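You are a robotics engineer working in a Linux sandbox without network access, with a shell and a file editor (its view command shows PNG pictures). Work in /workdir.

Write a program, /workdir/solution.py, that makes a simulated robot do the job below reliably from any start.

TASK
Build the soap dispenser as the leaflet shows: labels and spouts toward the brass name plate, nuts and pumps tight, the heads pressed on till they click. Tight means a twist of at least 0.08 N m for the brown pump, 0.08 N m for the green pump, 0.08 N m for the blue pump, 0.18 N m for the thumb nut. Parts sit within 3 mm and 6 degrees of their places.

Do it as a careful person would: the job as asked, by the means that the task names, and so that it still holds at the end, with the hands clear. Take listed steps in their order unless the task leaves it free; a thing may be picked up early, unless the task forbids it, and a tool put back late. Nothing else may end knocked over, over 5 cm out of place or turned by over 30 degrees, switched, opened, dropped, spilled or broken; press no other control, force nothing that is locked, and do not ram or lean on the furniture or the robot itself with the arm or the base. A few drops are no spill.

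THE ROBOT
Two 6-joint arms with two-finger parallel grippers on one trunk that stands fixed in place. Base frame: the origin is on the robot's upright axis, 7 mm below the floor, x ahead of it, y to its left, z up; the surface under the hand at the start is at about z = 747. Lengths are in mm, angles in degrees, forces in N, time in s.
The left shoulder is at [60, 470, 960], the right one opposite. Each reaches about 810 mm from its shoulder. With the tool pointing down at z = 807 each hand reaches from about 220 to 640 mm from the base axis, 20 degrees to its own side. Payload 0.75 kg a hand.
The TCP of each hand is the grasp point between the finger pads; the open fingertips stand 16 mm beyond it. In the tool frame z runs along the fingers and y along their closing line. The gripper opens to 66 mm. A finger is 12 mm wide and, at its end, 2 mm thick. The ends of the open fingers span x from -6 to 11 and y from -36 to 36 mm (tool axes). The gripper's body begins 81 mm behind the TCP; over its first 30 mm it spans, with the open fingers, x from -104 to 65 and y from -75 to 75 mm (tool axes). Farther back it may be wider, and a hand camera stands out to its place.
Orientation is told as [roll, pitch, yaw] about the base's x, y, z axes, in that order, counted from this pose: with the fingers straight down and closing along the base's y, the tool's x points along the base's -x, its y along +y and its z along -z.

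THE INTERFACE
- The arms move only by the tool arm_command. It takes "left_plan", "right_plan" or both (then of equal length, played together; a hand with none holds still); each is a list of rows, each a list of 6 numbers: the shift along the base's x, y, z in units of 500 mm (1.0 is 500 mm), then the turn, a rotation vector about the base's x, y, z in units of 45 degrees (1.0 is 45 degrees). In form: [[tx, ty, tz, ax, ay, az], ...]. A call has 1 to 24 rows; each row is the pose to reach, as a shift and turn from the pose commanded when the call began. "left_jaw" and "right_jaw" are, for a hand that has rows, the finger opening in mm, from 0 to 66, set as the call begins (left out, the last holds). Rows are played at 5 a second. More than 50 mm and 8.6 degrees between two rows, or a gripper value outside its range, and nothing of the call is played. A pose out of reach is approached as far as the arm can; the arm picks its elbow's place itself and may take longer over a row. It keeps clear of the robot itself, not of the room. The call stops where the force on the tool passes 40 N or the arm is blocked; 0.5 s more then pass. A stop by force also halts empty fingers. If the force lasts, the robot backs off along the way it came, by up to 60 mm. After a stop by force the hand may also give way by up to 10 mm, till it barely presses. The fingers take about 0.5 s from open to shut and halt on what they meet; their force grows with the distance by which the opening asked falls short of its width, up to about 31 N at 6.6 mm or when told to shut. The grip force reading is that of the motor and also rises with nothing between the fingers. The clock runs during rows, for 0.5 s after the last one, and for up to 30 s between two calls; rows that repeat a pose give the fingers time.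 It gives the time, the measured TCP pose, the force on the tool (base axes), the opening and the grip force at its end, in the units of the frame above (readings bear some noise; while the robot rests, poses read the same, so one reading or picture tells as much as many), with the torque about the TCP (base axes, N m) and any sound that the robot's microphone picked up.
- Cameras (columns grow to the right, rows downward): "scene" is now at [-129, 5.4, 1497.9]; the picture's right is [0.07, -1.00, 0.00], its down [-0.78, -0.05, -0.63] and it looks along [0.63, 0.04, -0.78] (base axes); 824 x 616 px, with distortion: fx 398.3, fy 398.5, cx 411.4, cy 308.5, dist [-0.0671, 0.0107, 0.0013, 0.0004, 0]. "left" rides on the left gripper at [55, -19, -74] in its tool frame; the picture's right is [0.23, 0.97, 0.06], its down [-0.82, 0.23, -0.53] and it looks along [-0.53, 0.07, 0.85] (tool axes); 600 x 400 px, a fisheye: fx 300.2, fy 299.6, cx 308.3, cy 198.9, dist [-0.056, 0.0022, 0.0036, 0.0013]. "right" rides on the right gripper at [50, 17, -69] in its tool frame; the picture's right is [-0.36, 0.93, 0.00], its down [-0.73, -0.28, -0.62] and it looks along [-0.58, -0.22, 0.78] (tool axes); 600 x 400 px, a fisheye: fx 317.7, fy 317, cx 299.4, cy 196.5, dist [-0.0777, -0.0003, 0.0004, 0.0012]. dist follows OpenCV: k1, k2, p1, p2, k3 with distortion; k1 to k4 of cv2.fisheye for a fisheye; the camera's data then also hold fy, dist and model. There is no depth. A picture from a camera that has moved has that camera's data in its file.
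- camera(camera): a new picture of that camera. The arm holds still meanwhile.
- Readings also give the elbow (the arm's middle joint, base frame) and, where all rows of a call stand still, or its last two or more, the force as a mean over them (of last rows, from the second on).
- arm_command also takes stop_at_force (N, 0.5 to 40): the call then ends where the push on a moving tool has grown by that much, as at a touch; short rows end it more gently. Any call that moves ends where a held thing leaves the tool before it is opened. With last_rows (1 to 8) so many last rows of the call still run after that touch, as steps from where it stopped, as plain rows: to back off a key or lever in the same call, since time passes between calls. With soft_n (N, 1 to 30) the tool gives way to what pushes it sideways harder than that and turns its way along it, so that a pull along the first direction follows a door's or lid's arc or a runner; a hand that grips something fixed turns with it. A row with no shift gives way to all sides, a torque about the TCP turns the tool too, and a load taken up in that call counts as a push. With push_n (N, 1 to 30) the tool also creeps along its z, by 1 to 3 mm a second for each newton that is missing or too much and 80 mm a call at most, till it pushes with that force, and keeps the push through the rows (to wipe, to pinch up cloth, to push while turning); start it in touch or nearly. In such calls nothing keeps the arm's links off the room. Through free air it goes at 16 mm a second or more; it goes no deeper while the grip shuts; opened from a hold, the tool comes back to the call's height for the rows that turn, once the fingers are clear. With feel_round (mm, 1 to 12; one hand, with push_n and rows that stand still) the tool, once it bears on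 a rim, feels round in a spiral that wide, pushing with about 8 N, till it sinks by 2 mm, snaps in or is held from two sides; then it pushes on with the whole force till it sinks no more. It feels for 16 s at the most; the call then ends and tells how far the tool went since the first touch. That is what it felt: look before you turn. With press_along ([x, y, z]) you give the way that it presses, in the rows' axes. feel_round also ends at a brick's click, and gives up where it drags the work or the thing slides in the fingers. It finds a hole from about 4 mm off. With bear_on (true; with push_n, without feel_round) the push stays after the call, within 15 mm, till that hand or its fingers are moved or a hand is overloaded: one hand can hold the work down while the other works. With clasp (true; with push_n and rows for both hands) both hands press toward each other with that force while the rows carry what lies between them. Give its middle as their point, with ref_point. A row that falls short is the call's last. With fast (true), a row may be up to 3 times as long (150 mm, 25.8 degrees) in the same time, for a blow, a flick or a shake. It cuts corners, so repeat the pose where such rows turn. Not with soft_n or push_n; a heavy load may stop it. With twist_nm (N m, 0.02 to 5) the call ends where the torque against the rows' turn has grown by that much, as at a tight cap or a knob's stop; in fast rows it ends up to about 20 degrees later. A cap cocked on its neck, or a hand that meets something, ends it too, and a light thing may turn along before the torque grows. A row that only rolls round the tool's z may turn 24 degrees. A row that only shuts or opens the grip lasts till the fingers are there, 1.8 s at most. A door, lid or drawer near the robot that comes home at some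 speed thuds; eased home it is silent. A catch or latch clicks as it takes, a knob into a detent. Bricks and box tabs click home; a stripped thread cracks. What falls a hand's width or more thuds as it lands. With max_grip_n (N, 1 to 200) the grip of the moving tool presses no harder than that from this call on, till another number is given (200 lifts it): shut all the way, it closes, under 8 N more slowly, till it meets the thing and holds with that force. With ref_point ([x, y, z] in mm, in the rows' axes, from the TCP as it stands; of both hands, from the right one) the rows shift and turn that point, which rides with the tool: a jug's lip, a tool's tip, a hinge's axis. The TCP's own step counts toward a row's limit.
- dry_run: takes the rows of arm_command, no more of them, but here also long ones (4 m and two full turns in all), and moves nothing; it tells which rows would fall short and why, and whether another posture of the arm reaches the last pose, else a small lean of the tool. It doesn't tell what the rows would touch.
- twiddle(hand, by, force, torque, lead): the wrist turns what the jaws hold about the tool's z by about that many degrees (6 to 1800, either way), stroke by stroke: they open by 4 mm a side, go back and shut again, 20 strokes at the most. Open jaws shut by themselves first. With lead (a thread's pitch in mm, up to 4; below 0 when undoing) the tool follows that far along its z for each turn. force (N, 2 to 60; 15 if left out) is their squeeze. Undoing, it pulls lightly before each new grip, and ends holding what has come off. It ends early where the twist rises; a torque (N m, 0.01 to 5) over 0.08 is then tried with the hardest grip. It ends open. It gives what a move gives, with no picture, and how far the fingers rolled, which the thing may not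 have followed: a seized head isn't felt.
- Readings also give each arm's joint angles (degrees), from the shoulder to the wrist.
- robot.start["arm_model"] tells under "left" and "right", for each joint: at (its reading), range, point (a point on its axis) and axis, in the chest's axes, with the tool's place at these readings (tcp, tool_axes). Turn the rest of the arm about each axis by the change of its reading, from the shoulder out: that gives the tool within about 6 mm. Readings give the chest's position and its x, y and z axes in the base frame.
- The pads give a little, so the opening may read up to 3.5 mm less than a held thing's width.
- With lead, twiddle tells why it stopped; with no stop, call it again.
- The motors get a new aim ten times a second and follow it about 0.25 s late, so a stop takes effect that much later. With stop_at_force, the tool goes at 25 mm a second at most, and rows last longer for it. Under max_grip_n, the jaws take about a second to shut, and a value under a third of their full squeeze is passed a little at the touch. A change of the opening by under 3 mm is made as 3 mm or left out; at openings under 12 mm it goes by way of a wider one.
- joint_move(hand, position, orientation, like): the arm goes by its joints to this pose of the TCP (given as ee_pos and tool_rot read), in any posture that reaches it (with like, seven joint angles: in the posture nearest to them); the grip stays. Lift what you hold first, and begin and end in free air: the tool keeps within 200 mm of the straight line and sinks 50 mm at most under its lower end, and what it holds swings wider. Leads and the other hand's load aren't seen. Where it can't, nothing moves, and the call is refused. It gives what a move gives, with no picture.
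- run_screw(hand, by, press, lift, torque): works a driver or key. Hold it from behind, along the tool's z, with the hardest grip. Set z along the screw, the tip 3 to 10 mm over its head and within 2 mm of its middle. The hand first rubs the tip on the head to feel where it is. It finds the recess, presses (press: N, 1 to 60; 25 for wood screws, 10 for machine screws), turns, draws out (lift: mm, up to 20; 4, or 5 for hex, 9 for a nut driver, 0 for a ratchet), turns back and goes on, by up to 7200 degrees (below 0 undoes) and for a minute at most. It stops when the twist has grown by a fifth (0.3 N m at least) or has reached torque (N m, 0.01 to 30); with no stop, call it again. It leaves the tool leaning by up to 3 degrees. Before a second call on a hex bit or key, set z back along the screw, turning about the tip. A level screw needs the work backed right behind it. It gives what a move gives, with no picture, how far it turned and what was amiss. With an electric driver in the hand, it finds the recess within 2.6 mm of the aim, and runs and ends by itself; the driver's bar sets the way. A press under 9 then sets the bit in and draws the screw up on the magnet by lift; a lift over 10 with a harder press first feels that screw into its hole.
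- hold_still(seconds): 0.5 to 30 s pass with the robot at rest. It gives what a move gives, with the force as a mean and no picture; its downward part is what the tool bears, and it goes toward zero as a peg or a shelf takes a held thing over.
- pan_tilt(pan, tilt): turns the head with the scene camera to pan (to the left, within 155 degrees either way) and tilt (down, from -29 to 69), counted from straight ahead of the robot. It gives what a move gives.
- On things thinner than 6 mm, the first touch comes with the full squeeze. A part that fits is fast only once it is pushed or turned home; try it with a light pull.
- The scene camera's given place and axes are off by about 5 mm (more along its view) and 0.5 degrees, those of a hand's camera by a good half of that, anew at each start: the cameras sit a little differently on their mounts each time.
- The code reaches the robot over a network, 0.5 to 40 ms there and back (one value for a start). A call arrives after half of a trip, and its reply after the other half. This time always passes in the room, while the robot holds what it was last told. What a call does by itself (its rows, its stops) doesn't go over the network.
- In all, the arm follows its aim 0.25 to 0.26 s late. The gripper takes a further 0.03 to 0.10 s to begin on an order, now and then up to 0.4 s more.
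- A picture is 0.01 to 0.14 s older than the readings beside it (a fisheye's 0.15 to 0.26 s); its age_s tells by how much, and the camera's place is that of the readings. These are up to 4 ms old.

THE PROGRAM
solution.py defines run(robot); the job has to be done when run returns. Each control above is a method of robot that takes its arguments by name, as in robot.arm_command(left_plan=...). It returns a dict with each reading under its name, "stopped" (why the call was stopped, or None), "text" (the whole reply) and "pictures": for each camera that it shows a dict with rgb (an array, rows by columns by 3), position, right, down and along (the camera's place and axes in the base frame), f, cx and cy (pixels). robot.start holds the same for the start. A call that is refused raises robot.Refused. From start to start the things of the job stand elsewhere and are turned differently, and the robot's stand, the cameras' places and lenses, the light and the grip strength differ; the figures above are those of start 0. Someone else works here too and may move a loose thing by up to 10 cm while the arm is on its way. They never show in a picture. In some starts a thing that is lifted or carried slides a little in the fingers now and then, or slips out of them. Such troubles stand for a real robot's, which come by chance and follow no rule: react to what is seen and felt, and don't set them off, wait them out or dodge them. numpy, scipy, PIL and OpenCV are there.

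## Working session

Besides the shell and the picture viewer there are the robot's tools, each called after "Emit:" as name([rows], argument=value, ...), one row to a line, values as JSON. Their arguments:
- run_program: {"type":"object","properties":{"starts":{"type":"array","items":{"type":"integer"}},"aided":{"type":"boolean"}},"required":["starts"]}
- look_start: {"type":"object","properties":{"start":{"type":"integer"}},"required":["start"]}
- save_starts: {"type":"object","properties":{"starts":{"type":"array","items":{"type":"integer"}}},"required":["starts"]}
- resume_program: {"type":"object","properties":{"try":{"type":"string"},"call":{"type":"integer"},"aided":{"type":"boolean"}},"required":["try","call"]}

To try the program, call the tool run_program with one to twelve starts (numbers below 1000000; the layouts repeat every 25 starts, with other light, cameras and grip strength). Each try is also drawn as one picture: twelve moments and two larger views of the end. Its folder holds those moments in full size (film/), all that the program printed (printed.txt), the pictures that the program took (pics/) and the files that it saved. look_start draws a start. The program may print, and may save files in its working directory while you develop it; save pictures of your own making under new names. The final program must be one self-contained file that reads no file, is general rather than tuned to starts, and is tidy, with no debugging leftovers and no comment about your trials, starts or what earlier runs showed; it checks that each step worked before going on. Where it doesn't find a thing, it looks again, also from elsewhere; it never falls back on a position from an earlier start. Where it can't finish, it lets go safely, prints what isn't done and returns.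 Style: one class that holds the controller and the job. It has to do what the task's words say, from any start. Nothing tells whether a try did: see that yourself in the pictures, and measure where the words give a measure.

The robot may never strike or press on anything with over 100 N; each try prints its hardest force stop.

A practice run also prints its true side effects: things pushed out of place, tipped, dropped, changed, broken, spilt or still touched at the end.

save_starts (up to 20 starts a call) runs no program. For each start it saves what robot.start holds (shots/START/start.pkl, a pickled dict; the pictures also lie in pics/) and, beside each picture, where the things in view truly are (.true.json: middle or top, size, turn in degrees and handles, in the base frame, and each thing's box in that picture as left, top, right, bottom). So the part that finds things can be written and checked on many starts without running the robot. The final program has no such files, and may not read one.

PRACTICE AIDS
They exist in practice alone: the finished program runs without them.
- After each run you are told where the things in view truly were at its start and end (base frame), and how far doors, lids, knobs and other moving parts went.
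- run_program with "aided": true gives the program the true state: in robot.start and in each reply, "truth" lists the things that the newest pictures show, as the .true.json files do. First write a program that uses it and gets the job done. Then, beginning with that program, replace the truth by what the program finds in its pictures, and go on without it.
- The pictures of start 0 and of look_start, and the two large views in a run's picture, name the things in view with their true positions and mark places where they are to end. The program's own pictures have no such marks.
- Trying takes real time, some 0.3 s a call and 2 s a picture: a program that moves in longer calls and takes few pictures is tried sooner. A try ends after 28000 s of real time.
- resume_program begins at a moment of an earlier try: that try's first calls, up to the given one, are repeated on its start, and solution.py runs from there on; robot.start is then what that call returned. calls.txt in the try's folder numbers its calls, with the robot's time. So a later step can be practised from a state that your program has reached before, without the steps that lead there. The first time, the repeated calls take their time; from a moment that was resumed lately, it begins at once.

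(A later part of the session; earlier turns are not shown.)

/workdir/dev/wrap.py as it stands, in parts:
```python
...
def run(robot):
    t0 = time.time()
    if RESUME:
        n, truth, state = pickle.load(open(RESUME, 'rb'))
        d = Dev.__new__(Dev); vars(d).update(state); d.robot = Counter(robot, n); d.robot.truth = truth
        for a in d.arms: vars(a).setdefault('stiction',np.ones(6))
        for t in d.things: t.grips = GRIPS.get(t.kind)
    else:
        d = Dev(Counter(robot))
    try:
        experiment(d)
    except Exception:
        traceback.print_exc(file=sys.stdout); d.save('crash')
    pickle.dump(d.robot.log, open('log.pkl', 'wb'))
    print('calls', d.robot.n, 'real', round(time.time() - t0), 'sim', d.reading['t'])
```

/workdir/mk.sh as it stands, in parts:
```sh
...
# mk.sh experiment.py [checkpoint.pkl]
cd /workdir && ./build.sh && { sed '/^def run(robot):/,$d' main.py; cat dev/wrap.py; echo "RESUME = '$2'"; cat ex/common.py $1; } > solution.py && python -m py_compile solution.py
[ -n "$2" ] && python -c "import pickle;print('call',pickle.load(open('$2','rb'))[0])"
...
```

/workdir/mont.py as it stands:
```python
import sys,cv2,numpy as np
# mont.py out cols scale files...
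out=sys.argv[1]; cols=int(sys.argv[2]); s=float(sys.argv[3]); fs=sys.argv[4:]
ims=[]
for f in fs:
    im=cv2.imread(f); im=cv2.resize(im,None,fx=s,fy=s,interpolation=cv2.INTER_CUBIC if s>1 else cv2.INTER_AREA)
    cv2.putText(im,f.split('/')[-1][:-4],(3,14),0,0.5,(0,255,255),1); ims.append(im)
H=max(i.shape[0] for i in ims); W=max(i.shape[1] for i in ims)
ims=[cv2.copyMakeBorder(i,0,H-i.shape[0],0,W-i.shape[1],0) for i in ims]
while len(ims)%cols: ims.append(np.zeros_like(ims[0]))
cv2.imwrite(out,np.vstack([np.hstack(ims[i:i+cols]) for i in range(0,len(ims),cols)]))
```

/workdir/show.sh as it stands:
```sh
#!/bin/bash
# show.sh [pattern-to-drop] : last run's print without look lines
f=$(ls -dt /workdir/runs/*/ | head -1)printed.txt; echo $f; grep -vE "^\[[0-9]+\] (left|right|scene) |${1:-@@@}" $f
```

Emit:
run_program(starts=[1,2,3,4,5,6], aided=true)

```text
start 1: the program ran to its end; ended at 86 s after 38 calls; force stops 0; side effects: none; picture: runs/025_start1/film.png
truly, at the start (base frame, mm): dispenser base middle [466.0, 64.0, 806.0], turned -70.0 degrees; brown bottle middle [481.0, 271.0, 806.0], turned 21.0 degrees; green bottle middle [567.0, 326.0, 806.0], turned -4.0 degrees; blue bottle middle [404.0, 238.0, 806.0], turned -84.0 degrees; lock bar middle [429.0, 439.0, 762.0], turned -128.0 degrees; brown pump middle [387.0, -229.0, 761.0], turned -54.0 degrees; brown pump head middle [569.0, -76.0, 755.0], turned -70.0 degrees; green pump middle [674.0, -150.0, 760.0], turned -59.0 degrees; green pump head middle [567.0, 153.0, 755.0], turned -30.0 degrees; blue pump middle [487.0, -336.0, 761.0], turned -50.0 degrees; blue pump head middle [671.0, 77.0, 755.0], turned -10.0 degrees; thumb nut middle [601.0, 67.0, 753.0],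 turned -65.0 degrees; thumb nut middle [325.0, 10.0, 753.0], turned -88.0 degrees; bar rest middle [424.0, 436.0, 752.0], turned -114.0 degrees; pump stand middle [616.0, -226.0, 800.0], turned -88.0 degrees
truly, at the end (base frame, mm): dispenser base middle [466.0, 64.0, 806.0], turned -70.0 degrees; brown bottle middle [481.0, 271.0, 806.0], turned 21.0 degrees; green bottle middle [567.0, 326.0, 806.0], turned -4.0 degrees; blue bottle middle [404.0, 238.0, 806.0], turned -84.0 degrees; lock bar middle [429.0, 439.0, 762.0], turned -128.0 degrees; brown pump middle [387.0, -229.0, 761.0], turned -54.0 degrees; brown pump head middle [569.0, -76.0, 755.0], turned -70.0 degrees; green pump middle [674.0, -150.0, 760.0], turned -59.0 degrees; green pump head middle [567.0, 153.0, 755.0], turned -30.0 degrees; blue pump middle [487.0, -336.0, 761.0], turned -50.0 degrees; blue pump head middle [671.0, 77.0, 755.0], turned -10.0 degrees; thumb nut middle [601.0, 67.0, 753.0], turned -65.0 degrees; thumb nut middle [325.0, 10.0, 753.0], turned -88.0 degrees; bar rest middle [424.0, 436.0, 752.0], turned -114.0 degrees; pump stand middle [616.0, -226.0, 800.0], turned -88.0 degrees
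[4]   seek leaflet [772. 145. 741.] 0.8 1.0
[4]   seek base [472.  69. 739.] 0.8 1.0
[4]   seek pump stand [ 619. -223.  737.] 0.7 0.8
[4]   seek lock bar [430. 443. 749.] 0.8 1.0
[4]   seek brown bottle [485. 276. 734.] 0.5 0.9
[4]   seek green bottle [568. 328. 735.] 0.7 0.8
[4]   seek blue bottle [406. 241. 736.] 0.7 0.9
[4]   seek brown pump [ 374. -206.  752.] 0.7 0.9
[4]   seek brown pump [575. -58. 752.] 0.5 0.6
[4]   seek green pump [ 650. -165.  752.] 0.5 0.7
[4]   seek blue pump [ 472. -314.  752.] 0.7 0.8
[4]   seek brown head [585. -71. 736.] 0.8 1.0
[4]   seek green head [576. 165. 736.] 0.7 1.0
[4]   seek blue head [679.  91. 736.] 0.8 1.0
[4]   seek first nut [328.   9. 736.] 0.9 1.0
[4]   seek second nut [605.  69. 736.] 0.9 1.0
[4] scene lf:85 base:77 st:66 bar:82 rB:53 gB:73 bB:74 rP:68 gP:50 bP:69 rH:76 gH:74 bH:76 1N:88 2N:88
[7] left lf:86 base:72 st:80 bar:85 rB:51 bB:62 gP:73 rH:79 gH:71 bH:78 1N:82 2N:87
[11] left lf:86 base:71 st:50 bar:87 rB:64 bB:68 rP:61 gP:63 bP:59 rH:76 gH:73 bH:75 1N:78 2N:85
[13] left lf:87 base:73 st:65 bar:90 rB:64 gB:67 bB:72 rP:63 gP:77 bP:62 rH:78 gH:74 bH:77 1N:83 2N:85
[15] left lf:85 base:77 st:63 bar:73 bB:61 gP:62 rH:80 gH:77 bH:70 1N:75 2N:80
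[18] left lf:86 base:73 st:46 bar:82 rB:67 gB:80 bB:62 gP:70 bP:15 rH:79 gH:75 bH:78 2N:86
[21] left base:78 st:64 rB:76 gB:81 bB:66 rP:67 gP:66 rH:75 gH:71 1N:62
[26] right lf:75 base:78 st:55 bar:85 bB:51 rP:70 gP:49 rH:63 gH:63 bH:69 1N:85 2N:87
[29] right base:66 st:67 rP:68 gP:49 bP:60 rH:67 1N:68
[32] right lf:82 base:72 st:62 rP:66 gP:46 bP:69 1N:76
[34] right lf:19 base:74 st:58 bar:52 rB:74 bB:65 rP:75 gP:51 bP:68 1N:87
[36] right lf:90 base:78 st:65 rP:65 gP:46 bP:69 rH:73 bH:74 1N:81 2N:78
[38] right lf:88 base:58 st:61 rP:70 gP:52 bP:73 rH:77
[38] errors [] median [ 0.51  2.08 -2.62] bar:[-2.53  0.86 -0.03 -0.13] gB:[-2.22  0.58 -0.06  3.09]
[38] base True [472.2   0. ]
[38] brown bottle True [  285.55     0.     -30.27 -1041.38]
[38] green bottle True [186.26   0.     0.   -87.82]
[38] blue bottle True [ 326.51 -738.93    0.      0.  ]
[38] errors [] median [ 0.51  2.08 -2.62] bar:[-2.53  0.86 -0.03 -0.13] gB:[-2.22  0.58 -0.06  3.09]
[38] [array([-0.01,  0.14, -0.26,  1.42,  2.03, -3.09]), array([ 0.94,  0.26, -0.07, -2.29,  0.24, -1.87])]
[38] checkpoint survey
calls 38 real 70 sim 86.0

start 2: the program ran to its end; ended at 90 s after 37 calls; force stops 0; side effects: none; picture: runs/025_start2/film.png
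truly, at the start (base frame, mm): dispenser base middle [396.0, 54.0, 802.0], turned 172.0 degrees; brown bottle middle [643.0, 50.0, 802.0], turned -112.0 degrees; green bottle middle [574.0, 253.0, 802.0], turned -53.0 degrees; blue bottle middle [630.0, 445.0, 802.0], turned 14.0 degrees; lock bar middle [276.0, 311.0, 758.0], turned -104.0 degrees; brown pump middle [620.0, -64.0, 757.0], turned -165.0 degrees; brown pump head middle [361.0, -94.0, 751.0], turned -59.0 degrees; green pump middle [369.0, -188.0, 757.0], turned -122.0 degrees; green pump head middle [449.0, -111.0, 751.0], turned -173.0 degrees; blue pump middle [701.0, -313.0, 757.0], turned 113.0 degrees; blue pump head middle [514.0, -198.0, 751.0], turned 94.0 degrees; thumb nut middle [425.0, -367.0, 749.0], turned 139.0 degrees; thumb nut middle [504.0, -310.0, 749.0], turned -92.0 degrees; bar rest middle [275.0, 308.0, 748.0], turned -83.0 degrees; pump stand middle [638.0, -287.0, 796.0], turned -86.0 degrees
truly, at the end (base frame, mm): dispenser base middle [396.0, 54.0, 802.0], turned 172.0 degrees; brown bottle middle [643.0, 50.0, 802.0], turned -112.0 degrees; green bottle middle [574.0, 253.0, 802.0], turned -53.0 degrees; blue bottle middle [630.0, 445.0, 802.0], turned 14.0 degrees; lock bar middle [276.0, 311.0, 758.0], turned -104.0 degrees; brown pump middle [620.0, -64.0, 757.0], turned -165.0 degrees; brown pump head middle [361.0, -94.0, 751.0], turned -59.0 degrees; green pump middle [369.0, -188.0, 757.0], turned -122.0 degrees; green pump head middle [449.0, -111.0, 751.0], turned -173.0 degrees; blue pump middle [701.0, -313.0, 757.0], turned 113.0 degrees; blue pump head middle [514.0, -198.0, 751.0], turned 94.0 degrees; thumb nut middle [425.0, -367.0, 749.0],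 turned 139.0 degrees; thumb nut middle [504.0, -310.0, 749.0], turned -92.0 degrees; pump stand middle [638.0, -287.0, 796.0], turned -86.0 degrees; bar rest middle [275.0, 308.0, 748.0], turned -83.0 degrees
[5]   seek leaflet [696.  86. 741.] 0.8 1.0
[5]   seek base [385.  51. 734.] 0.8 1.0
[5]   seek pump stand [ 627. -290.  737.] 0.6 0.8
[5]   seek lock bar [271. 312. 752.] 0.8 1.0
[5]   seek brown bottle [633.  47. 738.] 0.7 0.9
[5]   seek green bottle [566. 248. 737.] 0.7 0.9
[5]   seek blue bottle [624. 442. 737.] 0.7 1.0
[5]   seek brown pump [644. -62. 754.] 0.8 0.8
[5]   seek green pump [ 381. -166.  754.] 0.7 1.0
[5]   seek blue pump [ 699. -342.  754.] 0.5 0.4
[5]   seek brown head [365. -94. 738.] 0.8 1.0
[5]   seek green head [ 446. -129.  738.] 0.7 1.0
[5]   seek green head [ 450. -130.  738.] 0.5 1.0
[5]   seek blue head [ 500. -206.  738.] 0.8 1.0
[5]   seek first nut [ 420. -376.  738.] 0.9 1.0
[5]   seek second nut [ 498. -318.  738.] 0.9 1.0
[5] scene lf:75 base:77 st:65 bar:83 rB:67 gB:71 bB:72 rP:77 gP:66 rH:78 gH:70 bH:78 1N:88 2N:87
[7] left lf:73 base:78 st:62 bar:94 rB:78 rP:74 gP:64 rH:75 gH:72 bH:82 2N:77
[10] left base:84 bar:92 rP:85 gP:73 rH:79 gH:71
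[13] left base:82 st:64 rB:74 rP:74 gP:69 rH:69 gH:73 bH:81 1N:81 2N:79
[16] left lf:51 base:81 st:61 bar:82 gB:75 bB:72 rP:89 gP:50 rH:76 gH:64
[19] left base:82 st:60 bar:89 bB:77 rP:6 gP:62 rH:73 gH:74 bH:37
[21] left lf:71 base:75 st:63 bar:70 rB:76 gB:76 rP:68 gP:16 rH:51 gH:71 bH:69
[24]   jump leaflet [44.55 -0.29  1.3  -0.41  0.31  1.98  1.36]
[24] right lf:80 base:81 st:69 rB:70 rP:70 gP:80 rH:91 gH:82 bH:83 1N:87 2N:89
[27] right lf:83 base:83 rB:68 rP:82 gP:67 rH:65 gH:74 bH:73 1N:63 2N:75
[31] right lf:82 base:83 rB:72 gB:79 rP:85 gP:60 rH:52 gH:68 bH:77 2N:61
[33] right lf:89 st:69 rP:75 gP:70 bH:63 1N:80 2N:81
[35] right lf:62 base:85 st:54 rP:73 gP:75 rH:79 gH:78 bH:81 1N:75 2N:87
[37]   seek blue pump [ 711. -344.  755.] 0.5 0.9
[37] right lf:80 base:81 st:71 rB:73 gB:75 bB:78 rP:77 gP:80 bP:53 rH:73 gH:81 bH:76 2N:88
[37] errors [] median [-5.56 -1.91 -1.98] lf:[ 7.84  5.54 -1.52  0.98] bB:[ 0.86  1.87 -0.14  4.48] bP:[ 1.19 -2.6   0.14  0.  ]
[37] base True [  152.75 -1505.82]
[37] brown bottle True [1205.92 -963.7     0.      0.  ]
[37] green bottle True [1080.27 -227.09    0.   -128.11]
[37] blue bottle True [ 103.14    0.    -37.77 -660.25]
[37] errors [] median [-5.56 -1.91 -1.98] lf:[ 7.84  5.54 -1.52  0.98] bB:[ 0.86  1.87 -0.14  4.48] bP:[ 1.19 -2.6   0.14  0.  ]
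[37] [array([ 0.5 ,  0.45, -0.2 , -1.52,  3.37,  1.96]), array([ 0.25,  0.09,  0.36, -1.37,  0.98, -1.07])]
[37] checkpoint survey
calls 37 real 74 sim 89.5

start 3: the program ran to its end; ended at 92 s after 40 calls; force stops 0; side effects: none; picture: runs/025_start3/film.png
truly, at the start (base frame, mm): dispenser base middle [519.0, 157.0, 792.0], turned -46.0 degrees; brown bottle middle [613.0, 536.0, 792.0], turned -20.0 degrees; green bottle middle [311.0, 187.0, 792.0], turned -31.0 degrees; blue bottle middle [364.0, 337.0, 792.0], turned -178.0 degrees; lock bar middle [281.0, 422.0, 748.0], turned 86.0 degrees; brown pump middle [415.0, -75.0, 747.0], turned -147.0 degrees; brown pump head middle [358.0, -180.0, 741.0], turned 175.0 degrees; green pump middle [351.0, 39.0, 747.0], turned -152.0 degrees; green pump head middle [289.0, -70.0, 741.0], turned 157.0 degrees; blue pump middle [602.0, -246.0, 747.0], turned 154.0 degrees; blue pump head middle [320.0, -287.0, 741.0], turned 40.0 degrees; thumb nut middle [518.0, -378.0, 739.0], turned -156.0 degrees; thumb nut middle [300.0, 102.0, 739.0], turned -160.0 degrees; pump stand middle [538.0, -112.0, 786.0], turned -117.0 degrees; bar rest middle [283.0, 416.0, 738.0], turned -87.0 degrees
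truly, at the end (base frame, mm): dispenser base middle [519.0, 157.0, 792.0], turned -46.0 degrees; brown bottle middle [613.0, 536.0, 792.0], turned -20.0 degrees; green bottle middle [311.0, 187.0, 792.0], turned -31.0 degrees; blue bottle middle [364.0, 337.0, 792.0], turned -178.0 degrees; lock bar middle [281.0, 422.0, 748.0], turned 86.0 degrees; brown pump middle [415.0, -75.0, 747.0], turned -147.0 degrees; brown pump head middle [358.0, -180.0, 741.0], turned 175.0 degrees; green pump middle [351.0, 39.0, 747.0], turned -152.0 degrees; green pump head middle [289.0, -70.0, 741.0], turned 157.0 degrees; blue pump middle [602.0, -246.0, 747.0], turned 154.0 degrees; blue pump head middle [320.0, -287.0, 741.0], turned 40.0 degrees; thumb nut middle [518.0, -378.0, 739.0], turned -156.0 degrees; thumb nut middle [300.0, 102.0, 739.0], turned -160.0 degrees; bar rest middle [283.0, 416.0, 738.0], turned -87.0 degrees; leaflet middle [742.0, 252.0, 864.0], turned -85.0 degrees
ar [280. 415. 739.] 0.8 1.0
[4]   seek brown bottle [609. 524. 724.] 0.8 0.9
[4]   seek green bottle [311. 179. 724.] 0.6 0.8
[4]   seek blue bottle [364. 329. 724.] 0.7 0.9
[4]   seek brown pump [441. -67. 740.] 0.7 0.9
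[4]   seek green pump [378.  44. 740.] 0.8 0.9
[4]   seek blue pump [ 635. -272.  740.] 0.7 0.8
[4]   seek brown head [ 357. -203.  724.] 0.7 1.0
[4]   seek green head [284. -91. 724.] 0.7 1.0
[4]   seek green head [285. -90. 724.] 0.4 1.0
[4]   seek blue head [ 313. -291.  724.] 0.8 1.0
[4]   seek first nut [299.  93. 724.] 0.9 1.0
[4]   seek second nut [ 520. -391.  724.] 0.9 1.0
[4] scene lf:78 base:77 bar:85 rB:79 gB:63 bB:72 rP:72 gP:75 bP:70 rH:74 gH:68 bH:78 1N:86 2N:88
[7]   seek pump stand [ 536. -120.  726.] 0.7 0.9
[7]   seek blue pump [ 641. -273.  742.] 0.5 0.4
[7] left lf:86 base:78 st:68 rB:89 gB:70 bB:87 rP:75 gP:79 bP:?13 gH:68 1N:83
[9] left lf:83 base:73 st:68 gB:67 rP:75 gP:74 bP:?0 rH:61 gH:65 1N:79 2N:88
[12] left lf:84 base:78 st:67 bar:93 gB:59 bB:60 rP:64 gP:65 bP:?0 rH:77 gH:74 bH:71
[14] left lf:86 base:75 bar:92 rB:53 gB:62 bB:67 gP:43 bP:?0 1N:74
[16] left lf:86 base:68 bar:87 rB:64 gB:76 bB:58 rP:76 gP:65 bP:?0 rH:70 gH:69 bH:52
[18] left lf:65 base:79 st:71 gB:55 rP:67 gP:69 bP:68 rH:78 gH:67 1N:65
[22] right lf:85 base:54 st:58 gB:89 rP:64 gP:54 bP:66 rH:79 gH:79 bH:80 1N:88 2N:81
[25] right lf:70 base:60 st:63 bar:70 gB:67 rP:80 gP:74 bP:74 rH:71 gH:67 bH:66 1N:85
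[28] right lf:84 base:75 st:66 bar:69 rB:68 gB:73 bB:83 rP:69 gP:64 rH:66 1N:82
[30] right base:8 st:55 rP:78 gP:69 bP:78 rH:64 gH:68 bH:71 2N:83
[32] right lf:89 base:80 rB:84 gB:56 rP:84 gP:70 rH:59 gH:58 1N:57
[35]   jump green bottle [21.22 -2.79  1.2   0.46  2.3   1.34  3.78]
[35] right lf:84 base:74 st:63 rB:70 gB:68 bB:77 rP:79 gP:79 bP:71 rH:72 gH:62 bH:70 1N:82
[35] errors [] median [ 4.8  -3.44 -3.14] lf:[ 2.57  0.32  0.44 -0.05] gB:[-4.34  1.88  0.3   3.89]
[35] base True [1867.19    0.  ]
[35] brown bottle True [ 712.01    0.      0.   -237.36]
[35] green bottle True [2433.07 -478.24 -320.86 -187.94]
[40]   seek blue head [ 315. -302.  728.] 0.4 0.9
[40] left lf:88 base:70 st:29 bar:78 gB:57 bB:72 rP:58 gP:61 rH:64 gH:54 bH:?24
[40] blue bottle True [ 968.05 -167.93 -700.49    0.  ]
[40] errors [] median [ 4.84 -3.37 -3.41] lf:[ 2.61  0.48  0.52 -0.05] gB:[-3.33  2.7  -1.23  4.03]
[40] [array([ 0.69, -0.03,  0.  , -2.17, -1.76,  2.32]), array([ 0.08, -0.05, -0.03, -0.38, -2.53,  1.68])]
[40] checkpoint survey
calls 40 real 82 sim 92.3

start 4: the program ran to its end; ended at 85 s after 38 calls; force stops 0; side effects: none; picture: runs/025_start4/film.png
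truly, at the start (base frame, mm): dispenser base middle [355.0, 68.0, 809.0], turned 6.0 degrees; brown bottle middle [396.0, 344.0, 809.0], turned 18.0 degrees; green bottle middle [338.0, 438.0, 809.0], turned -62.0 degrees; blue bottle middle [497.0, 348.0, 809.0], turned 143.0 degrees; lock bar middle [317.0, 257.0, 765.0], turned 113.0 degrees; brown pump middle [601.0, -203.0, 764.0], turned -94.0 degrees; brown pump head middle [372.0, -318.0, 758.0], turned 83.0 degrees; green pump middle [350.0, -43.0, 764.0], turned 161.0 degrees; green pump head middle [480.0, -380.0, 758.0], turned -99.0 degrees; blue pump middle [466.0, -285.0, 764.0], turned -7.0 degrees; blue pump head middle [552.0, -56.0, 758.0], turned -166.0 degrees; thumb nut middle [346.0, -174.0, 756.0], turned 49.0 degrees; thumb nut middle [228.0, 199.0, 756.0], turned 70.0 degrees; bar rest middle [321.0, 256.0, 755.0], turned -83.0 degrees; pump stand middle [550.0, -161.0, 803.0], turned -32.0 degrees; leaflet middle [728.0, 102.0, 881.0], turned -78.0 degrees
truly, at the end (base frame, mm): dispenser base middle [355.0, 68.0, 809.0], turned 6.0 degrees; brown bottle middle [396.0, 344.0, 809.0], turned 18.0 degrees; green bottle middle [338.0, 438.0, 809.0], turned -62.0 degrees; blue bottle middle [497.0, 348.0, 809.0], turned 143.0 degrees; lock bar middle [317.0, 257.0, 765.0], turned 113.0 degrees; brown pump middle [601.0, -203.0, 764.0], turned -94.0 degrees; brown pump head middle [372.0, -318.0, 758.0], turned 83.0 degrees; green pump middle [350.0, -43.0, 764.0], turned 161.0 degrees; green pump head middle [480.0, -380.0, 758.0], turned -99.0 degrees; blue pump middle [466.0, -285.0, 764.0], turned -7.0 degrees; blue pump head middle [552.0, -56.0, 758.0], turned -166.0 degrees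; thumb nut middle [346.0, -174.0, 756.0], turned 49.0 degrees; thumb nut middle [228.0, 199.0, 756.0], turned 70.0 degrees; leaflet middle [728.0, 102.0, 881.0], turned -78.0 degrees; bar rest middle [321.0, 256.0, 755.0], turned -83.0 degrees; pump stand middle [550.0, -161.0, 803.0], turned -32.0 degrees
[4]   seek leaflet [660.  95. 741.] 0.7 1.0
[4]   jump leaflet [34.43 -4.66 -4.93  2.04 -2.42 -2.9  -3.64]
[4]   seek base [364.  74. 743.] 0.7 1.0
[4]   seek pump stand [ 554. -159.  741.] 0.7 0.7
[4]   seek lock bar [323. 261. 761.] 0.8 1.0
[4]   seek brown bottle [401. 350. 748.] 0.7 0.9
[4]   seek green bottle [342. 440. 748.] 0.8 0.9
[4]   seek blue bottle [506. 352. 748.] 0.8 0.9
[4]   seek green pump [392. -53. 764.] 0.7 0.8
[4]   seek blue pump [ 452. -284.  764.] 0.6 0.8
[4]   seek brown head [ 374. -321.  748.] 0.8 1.0
[4]   seek green head [ 509. -387.  748.] 0.8 0.9
[4]   seek blue head [573. -67. 748.] 0.7 1.0
[4]   seek first nut [ 359. -175.  748.] 0.9 1.0
[4]   seek second nut [237. 200. 748.] 0.8 1.0
[4] scene lf:73 base:73 st:68 bar:76 rB:74 gB:77 bB:78 gP:72 bP:64 rH:80 gH:77 bH:68 1N:90 2N:78
[6] left base:61 bar:92 rB:57 gB:77 bB:67 2N:64
[8] left lf:75 bar:92 rB:68 bB:71 2N:88
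[10] left lf:83 base:84 st:66 bar:80 rB:72 gB:63 bB:80 gP:72 bP:53 gH:72 1N:89 2N:87
[13]   jump brown bottle [110.82   6.19  -3.51  -0.07  -2.    -3.71  -1.38]
[13]   jump green bottle [43.63  2.16  1.03 -0.31  0.78 -1.74 -0.19]
[13] left lf:85 base:83 bar:91 rB:74 gB:70 bB:72 gP:62 bP:8 1N:90 2N:89
[15] left base:83 st:65 bar:92 gP:64 bP:41 rH:79 gH:8 bH:82 1N:87 2N:78
[18]   jump brown bottle [66.28 -2.82  1.42  0.33  1.91  1.84 -0.9 ]
[18]   jump leaflet [24.25  0.95  2.81 -1.8   0.82  1.07 -0.05]
[18] left lf:76 base:83 bar:82 rB:68 gB:73 bB:86 gP:90 2N:89
[21] right lf:84 base:83 st:61 gP:67 bP:70 rH:79 gH:79 1N:88
[23] right base:79 st:60 gP:71 bP:65 rH:74 bH:81 1N:87
[25] right st:58 bP:71 rH:75 gH:76 1N:87
[27] right st:73 bP:69 rH:80 gH:78 1N:89
[29] right lf:87 base:83 st:63 gP:64 bP:72 rH:78 gH:81 1N:88
[33]   seek brown pump [ 611. -172.  765.] 0.6 0.7
[33] right lf:88 base:70 st:69 bar:71 rB:74 gB:71 bB:43 rP:60 gP:66 bP:85 gH:77 1N:69 2N:91
[33] errors [] median [8.17 1.79 0.9 ] lf:[ 5.68  1.71  0.21 -0.94] bB:[ -0.82   1.06   0.09 -90.  ]
[33] base True [ 721.49 -484.07]
[33] brown bottle True [ 109.45    0.      0.   -721.08]
[33] green bottle True [ 268.98 -371.33    0.      0.  ]
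[38] left lf:84 bar:86 rB:61 gB:70 bB:56
[38] blue bottle True [    0.    -304.99 -1343.17 -1083.96]
[38] errors [] median [7.84 1.99 0.82] lf:[ 3.81  1.28  0.91 -0.54]
[38] [array([-0.53,  0.19, -0.72,  2.62, -0.28,  1.32]), array([ 0.51,  0.02, -0.03, -1.53, -1.03, -0.26])]
[38] checkpoint survey
calls 38 real 73 sim 85.0

start 5: the program ran to its end; ended at 93 s after 41 calls; force stops 0; side effects: none; picture: runs/025_start5/film.png
truly, at the start (base frame, mm): dispenser base middle [439.0, 4.0, 792.0], turned -100.0 degrees; brown bottle middle [477.0, 389.0, 792.0], turned -15.0 degrees; green bottle middle [529.0, 202.0, 792.0], turned -147.0 degrees; blue bottle middle [680.0, 416.0, 792.0], turned -132.0 degrees; lock bar middle [341.0, 364.0, 748.0], turned 96.0 degrees; brown pump middle [422.0, -394.0, 747.0], turned 180.0 degrees; brown pump head middle [243.0, -340.0, 741.0], turned -173.0 degrees; green pump middle [566.0, -340.0, 747.0], turned 75.0 degrees; green pump head middle [535.0, 10.0, 741.0], turned -142.0 degrees; blue pump middle [525.0, -379.0, 747.0], turned -32.0 degrees; blue pump head middle [289.0, -126.0, 741.0], turned 42.0 degrees; thumb nut middle [285.0, 60.0, 739.0], turned 15.0 degrees; thumb nut middle [600.0, 81.0, 739.0], turned -177.0 degrees; pump stand middle [444.0, -298.0, 786.0], turned -70.0 degrees; bar rest middle [341.0, 359.0, 738.0], turned -84.0 degrees
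truly, at the end (base frame, mm): dispenser base middle [439.0, 4.0, 792.0], turned -100.0 degrees; brown bottle middle [477.0, 389.0, 792.0], turned -15.0 degrees; green bottle middle [529.0, 202.0, 792.0], turned -147.0 degrees; blue bottle middle [680.0, 416.0, 792.0], turned -132.0 degrees; lock bar middle [341.0, 364.0, 748.0], turned 96.0 degrees; brown pump middle [422.0, -394.0, 747.0], turned 180.0 degrees; brown pump head middle [243.0, -340.0, 741.0], turned -173.0 degrees; green pump middle [566.0, -340.0, 747.0], turned 75.0 degrees; green pump head middle [535.0, 10.0, 741.0], turned -142.0 degrees; blue pump middle [525.0, -379.0, 747.0], turned -32.0 degrees; blue pump head middle [289.0, -126.0, 741.0], turned 42.0 degrees; thumb nut middle [285.0, 60.0, 739.0], turned 15.0 degrees; thumb nut middle [600.0, 81.0, 739.0], turned -177.0 degrees; pump stand middle [444.0, -298.0, 786.0], turned -70.0 degrees; bar rest middle [341.0, 359.0, 738.0], turned -84.0 degrees; leaflet middle [772.0, -44.0, 864.0], turned -96.0 degrees
[5]   seek leaflet [687. -30. 741.] 0.8 1.0
[5]   seek base [431.   3. 735.] 0.8 1.0
[5]   seek pump stand [ 436. -300.  734.] 0.6 0.8
[5]   seek lock bar [333. 362. 750.] 0.8 1.0
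[5]   seek brown bottle [471. 386. 736.] 0.8 0.9
[5]   seek green bottle [523. 198. 736.] 0.7 0.9
[5]   seek blue bottle [673. 417. 736.] 0.7 1.0
[5]   seek brown pump [ 416. -365.  752.] 0.6 0.9
[5]   seek green pump [ 557. -370.  752.] 0.6 0.3
[5]   seek brown head [ 238. -354.  735.] 0.7 1.0
[5]   seek green head [538.   0. 735.] 0.7 1.0
[5]   seek blue head [ 275. -118.  735.] 0.8 1.0
[5]   seek first nut [280.  61. 735.] 0.9 1.0
[5]   seek second nut [593.  81. 735.] 0.8 1.0
[5] scene lf:85 base:79 st:59 bar:82 rB:80 gB:72 bB:72 rP:64 rH:74 gH:72 bH:75 1N:89 2N:82
[8] left lf:60 base:82 st:62 bar:79 rB:85 gB:82 bH:73 1N:85 2N:5
[11] left lf:79 base:82 st:72 gB:84 bB:81 rP:56 gH:78 1N:83
[13] left lf:62 base:79 st:66 bar:90 rB:78 gB:73 bB:79 gH:77 bH:80 2N:81
[16] left lf:80 base:82 st:64 gB:79 rP:62 gH:78 bH:71 1N:87 2N:75
[19]   seek green pump [673.   9. 748.] 0.6 0.2
[19] left lf:87 base:77 st:66 bar:88 rB:85 gB:56 rH:78 gH:78 bH:74 1N:64
[21] left lf:81 base:83 gB:69 gH:74 2N:85
[26]   seek green pump [ 555. -372.  748.] 0.6 0.9
[26]   seek blue pump [ 506. -406.  748.] 0.7 1.0
[26] right lf:78 st:56 rP:73 gP:65 bP:66 rH:80 bH:64
[29] right lf:83 base:79 st:65 rP:68 gP:63 bP:61 bH:61 1N:61
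[31] right lf:76 base:76 bar:65 rB:35 gH:78 bH:86 1N:76 2N:60
[33] right lf:86 st:61 rP:74 gP:63 bP:63 rH:78 bH:48
[35] right lf:74 base:67 st:61 gB:73 rP:66 gP:67 bP:62 rH:71 gH:78 2N:53
[38] right st:56 rP:76 gP:53 bP:57 rH:78 bH:28 1N:?22
[38] errors [] median [-0.86  0.11  0.22] lf:[2.59 0.21 0.06 0.24]
[41] right base:80 rB:78 gB:75 gH:65 bH:64 1N:52 2N:72
[41] base True [775.71   0.  ]
[41] brown bottle True [414.68   0.     0.   -75.07]
[41] green bottle True [  429.38 -2308.87  -278.12     0.  ]
[41] blue bottle True [ 114.11 -709.83    0.      0.  ]
[41] errors [] median [-0.81  0.21  0.16] lf:[2.6  0.2  0.05 0.24]
[41] [array([ 0.4 ,  0.16, -0.4 , -1.08,  0.35, -1.16]), array([-0.54, -0.11,  0.02,  0.98,  0.44, -2.51])]
[41] checkpoint survey
calls 41 real 81 sim 93.0

start 6: the program ran to its end; ended at 130 s after 50 calls; force stops 0; side effects: none; picture: runs/025_start6/film.png
truly, at the start (base frame, mm): dispenser base middle [461.0, 60.0, 801.0], turned -96.0 degrees; brown bottle middle [456.0, 310.0, 801.0], turned 151.0 degrees; green bottle middle [269.0, 164.0, 801.0], turned 140.0 degrees; blue bottle middle [307.0, 82.0, 801.0], turned 139.0 degrees; lock bar middle [328.0, 327.0, 757.0], turned -81.0 degrees; brown pump middle [518.0, -288.0, 756.0], turned -145.0 degrees; brown pump head middle [309.0, -74.0, 750.0], turned -147.0 degrees; green pump middle [257.0, -247.0, 756.0], turned 118.0 degrees; green pump head middle [439.0, -117.0, 750.0], turned -166.0 degrees; blue pump middle [662.0, -320.0, 756.0], turned -136.0 degrees; blue pump head middle [377.0, -298.0, 750.0], turned 12.0 degrees; thumb nut middle [280.0, 12.0, 748.0], turned 90.0 degrees; thumb nut middle [347.0, -161.0, 748.0], turned -51.0 degrees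; bar rest middle [323.0, 324.0, 747.0], turned -91.0 degrees; pump stand middle [561.0, -273.0, 795.0], turned -66.0 degrees; leaflet middle [713.0, 189.0, 873.0], turned -87.0 degrees
truly, at the end (base frame, mm): dispenser base middle [461.0, 60.0, 801.0], turned -96.0 degrees; brown bottle middle [456.0, 310.0, 801.0], turned 151.0 degrees; green bottle middle [269.0, 164.0, 801.0], turned 140.0 degrees; blue bottle middle [307.0, 82.0, 801.0], turned 139.0 degrees; lock bar middle [328.0, 327.0, 757.0], turned -81.0 degrees; brown pump middle [518.0, -288.0, 756.0], turned -145.0 degrees; brown pump head middle [309.0, -74.0, 750.0], turned -147.0 degrees; green pump middle [257.0, -247.0, 756.0], turned 118.0 degrees; green pump head middle [439.0, -117.0, 750.0], turned -166.0 degrees; blue pump middle [662.0, -320.0, 756.0], turned -136.0 degrees; blue pump head middle [377.0, -298.0, 750.0], turned 12.0 degrees; thumb nut middle [280.0, 12.0, 748.0], turned 90.0 degrees; thumb nut middle [347.0, -161.0, 748.0], turned -51.0 degrees; bar rest middle [323.0, 324.0, 747.0], turned -91.0 degrees
 0.5 1.0
[4]   seek blue head [ 376. -295.  734.] 0.8 1.0
[4]   seek first nut [ 346. -167.  734.] 0.9 1.0
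[4]   seek second nut [279.   5. 734.] 0.9 1.0
[4] scene lf:89 base:71 st:58 bar:85 rB:77 gB:66 bB:68 rP:70 gP:75 rH:74 gH:69 bH:76 1N:87 2N:86
[7] left lf:73 base:73 st:51 bar:79 rB:77 gB:52 bB:58 rP:54 rH:76 gH:70 2N:79
[11]   jump base [21.16 -0.   -8.32  0.97 -0.2   1.17 -0.47]
[11] left base:78 rB:61 gB:36 bB:44 rH:74 1N:73 2N:82
[13] left lf:87 base:71 st:55 bB:57 rP:64 gP:77 rH:69 gH:71 bH:75 1N:84 2N:75
[16]   jump blue bottle [20.19  2.91  0.88 -0.88 -0.75  0.49  0.94]
[16]   jump green bottle [21.68  5.    1.46  0.86  0.31 -0.19  2.22]
[16] left base:65 bar:85 rB:77 gB:64 bB:66 2N:67
[18]   jump green bottle [20.61 -0.34  2.43 -0.92  1.12 -0.34 -0.85]
[18] left lf:63 base:74 bar:85 rB:62 gB:58 bB:59 gP:71 rH:66 bH:73 2N:79
[20]   seek blue pump [ 688. -305.  757.] 0.4 0.8
[20] left lf:73 base:70 st:59 gP:68 rH:71 gH:69 bH:72 1N:73
[25] right lf:89 base:74 st:68 bB:58 gP:67 rH:78 gH:57 bH:69 1N:81 2N:82
[29] right lf:87 base:74 st:67 bar:67 rB:72 gB:63 bB:69 rP:74 gP:68 rH:80 gH:64 bH:70 1N:84 2N:72
[33] right base:70 bB:83 rP:82 gP:71 rH:70 gH:59 bH:76 1N:81 2N:58
[35] right lf:91 base:79 st:61 rP:71 gP:50 rH:74 gH:73 bH:70 1N:82 2N:35
[38]   seek blue pump [ 685. -304.  756.] 0.5 0.3
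[38] right lf:82 base:64 st:66 gB:70 bB:75 rP:74 gP:76 rH:66 gH:66 bH:80 1N:83 2N:79
[40] right lf:83 base:78 st:63 bar:67 rB:80 gB:75 bB:80 rP:73 gP:71 rH:71 gH:68 bH:75 1N:87 2N:82
[40] errors ['blue pump:MISSING'] median [-1.69 -1.73  0.18] lf:[ 6.35  4.26 -0.25  0.66] base:[   0.74    0.63    0.   -179.52] gB:[-0.67  3.01 -0.96 89.64]
[42] scene lf:83 base:73 st:58 bar:88 rB:77 gB:63 bB:64 rP:70 gP:73 rH:74 gH:70 bH:76 1N:87 2N:86
[44] left rB:66
[47]   seek blue pump [ 683. -300.  756.] 0.5 0.6
[47] right bP:54
[47] base True [   0.   -620.56]
[47] brown bottle True [  480.15  -157.18 -1614.36   -39.15]
[50]   jump green bottle [38.02 -0.24 -1.87  0.23 -2.06 -0.83  0.07]
[50] left lf:79 base:69 st:52 bar:59 gB:65 bB:68 rP:54 bP:?24 rH:71 gH:66 2N:85
[50] green bottle True [    0.   -1087.06  -773.4   -244.62]
[50] blue bottle True [    0.   -1282.68 -1837.9   -200.13]
[50] errors [] median [-1.63 -2.07 -0.37] lf:[5.48 3.33 0.2  0.61] base:[   0.89    0.81   -0.21 -179.57] bP:[-2.05 -2.88  0.11  0.  ]
[50] [array([ 0.31, -0.29, -0.31, -1.14, -0.25,  0.64]), array([-1.56,  0.23, -0.62,  4.31,  2.76,  2.37])]
[50] checkpoint survey
calls 50 real 96 sim 129.9
```

```bash
cd /workdir; for r in runs/025*; do echo $r; grep -vE "^\[[0-9]+\] (left|right|scene) |seek|bottle (True)|base True|array|checkpoint" $r/printed.txt | cut -c1-250; done
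```

```text
runs/025_start1
[38] errors [] median [ 0.51  2.08 -2.62] bar:[-2.53  0.86 -0.03 -0.13] gB:[-2.22  0.58 -0.06  3.09]
[38] errors [] median [ 0.51  2.08 -2.62] bar:[-2.53  0.86 -0.03 -0.13] gB:[-2.22  0.58 -0.06  3.09]
calls 38 real 70 sim 86.0
runs/025_start2
[24]   jump leaflet [44.55 -0.29  1.3  -0.41  0.31  1.98  1.36]
[37] errors [] median [-5.56 -1.91 -1.98] lf:[ 7.84  5.54 -1.52  0.98] bB:[ 0.86  1.87 -0.14  4.48] bP:[ 1.19 -2.6   0.14  0.  ]
[37] errors [] median [-5.56 -1.91 -1.98] lf:[ 7.84  5.54 -1.52  0.98] bB:[ 0.86  1.87 -0.14  4.48] bP:[ 1.19 -2.6   0.14  0.  ]
calls 37 real 74 sim 89.5
runs/025_start3
[35]   jump green bottle [21.22 -2.79  1.2   0.46  2.3   1.34  3.78]
[35] errors [] median [ 4.8  -3.44 -3.14] lf:[ 2.57  0.32  0.44 -0.05] gB:[-4.34  1.88  0.3   3.89]
[40] errors [] median [ 4.84 -3.37 -3.41] lf:[ 2.61  0.48  0.52 -0.05] gB:[-3.33  2.7  -1.23  4.03]
calls 40 real 82 sim 92.3
runs/025_start4
[4]   jump leaflet [34.43 -4.66 -4.93  2.04 -2.42 -2.9  -3.64]
[13]   jump brown bottle [110.82   6.19  -3.51  -0.07  -2.    -3.71  -1.38]
[13]   jump green bottle [43.63  2.16  1.03 -0.31  0.78 -1.74 -0.19]
[18]   jump brown bottle [66.28 -2.82  1.42  0.33  1.91  1.84 -0.9 ]
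[18]   jump leaflet [24.25  0.95  2.81 -1.8   0.82  1.07 -0.05]
[33] errors [] median [8.17 1.79 0.9 ] lf:[ 5.68  1.71  0.21 -0.94] bB:[ -0.82   1.06   0.09 -90.  ]
[38] errors [] median [7.84 1.99 0.82] lf:[ 3.81  1.28  0.91 -0.54]
calls 38 real 73 sim 85.0
runs/025_start5
[38] errors [] median [-0.86  0.11  0.22] lf:[2.59 0.21 0.06 0.24]
[41] errors [] median [-0.81  0.21  0.16] lf:[2.6  0.2  0.05 0.24]
calls 41 real 81 sim 93.0
runs/025_start6
[11]   jump base [21.16 -0.   -8.32  0.97 -0.2   1.17 -0.47]
[16]   jump blue bottle [20.19  2.91  0.88 -0.88 -0.75  0.49  0.94]
[16]   jump green bottle [21.68  5.    1.46  0.86  0.31 -0.19  2.22]
[18]   jump green bottle [20.61 -0.34  2.43 -0.92  1.12 -0.34 -0.85]
[40] errors ['blue pump:MISSING'] median [-1.69 -1.73  0.18] lf:[ 6.35  4.26 -0.25  0.66] base:[   0.74    0.63    0.   -179.52] gB:[-0.67  3.01 -0.96 89.64]
[50]   jump green bottle [38.02 -0.24 -1.87  0.23 -2.06 -0.83  0.07]
[50] errors [] median [-1.63 -2.07 -0.37] lf:[5.48 3.33 0.2  0.61] base:[   0.89    0.81   -0.21 -179.57] bP:[-2.05 -2.88  0.11  0.  ]
calls 50 real 96 sim 129.9
```

```bash
cd /workdir && python - <<'EOF'
s=open('dev/wrap.py').read()
s=s.replace("    t0 = time.time()\n","    t0 = time.time(); out, sys.stdout = sys.stdout, open('dev.txt', 'w', buffering=1)\n")
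s=s.replace("    print('calls', d.robot.n, 'real', round(time.time() - t0), 'sim', d.reading['t'])","    print('calls', d.robot.n, 'real', round(time.time() - t0), 'sim', d.reading['t'], 'cpu', round(time.process_time())); sys.stdout = out")
open('dev/wrap.py','w').write(s)
EOF
sed -i 's/printed.txt/dev.txt/' show.sh; ls runs/025_start6/pics | head -30; python mont.py v/a.png 3 0.6 runs/025_start6/o/00{07,11,13,20,25,29}.jpg
```

```text
000_left.json
000_left.png
000_right.json
000_right.png
000_scene.json
000_scene.png
005_scene.json
005_scene.png
009_left.json
009_left.png
015_left.json
015_left.png
017_left.json
017_left.png
022_left.json
022_left.png
024_left.json
024_left.png
027_left.json
027_left.png
034_right.json
034_right.png
039_right.json
039_right.png
045_right.json
045_right.png
047_right.json
047_right.png
051_right.json
051_right.png
```

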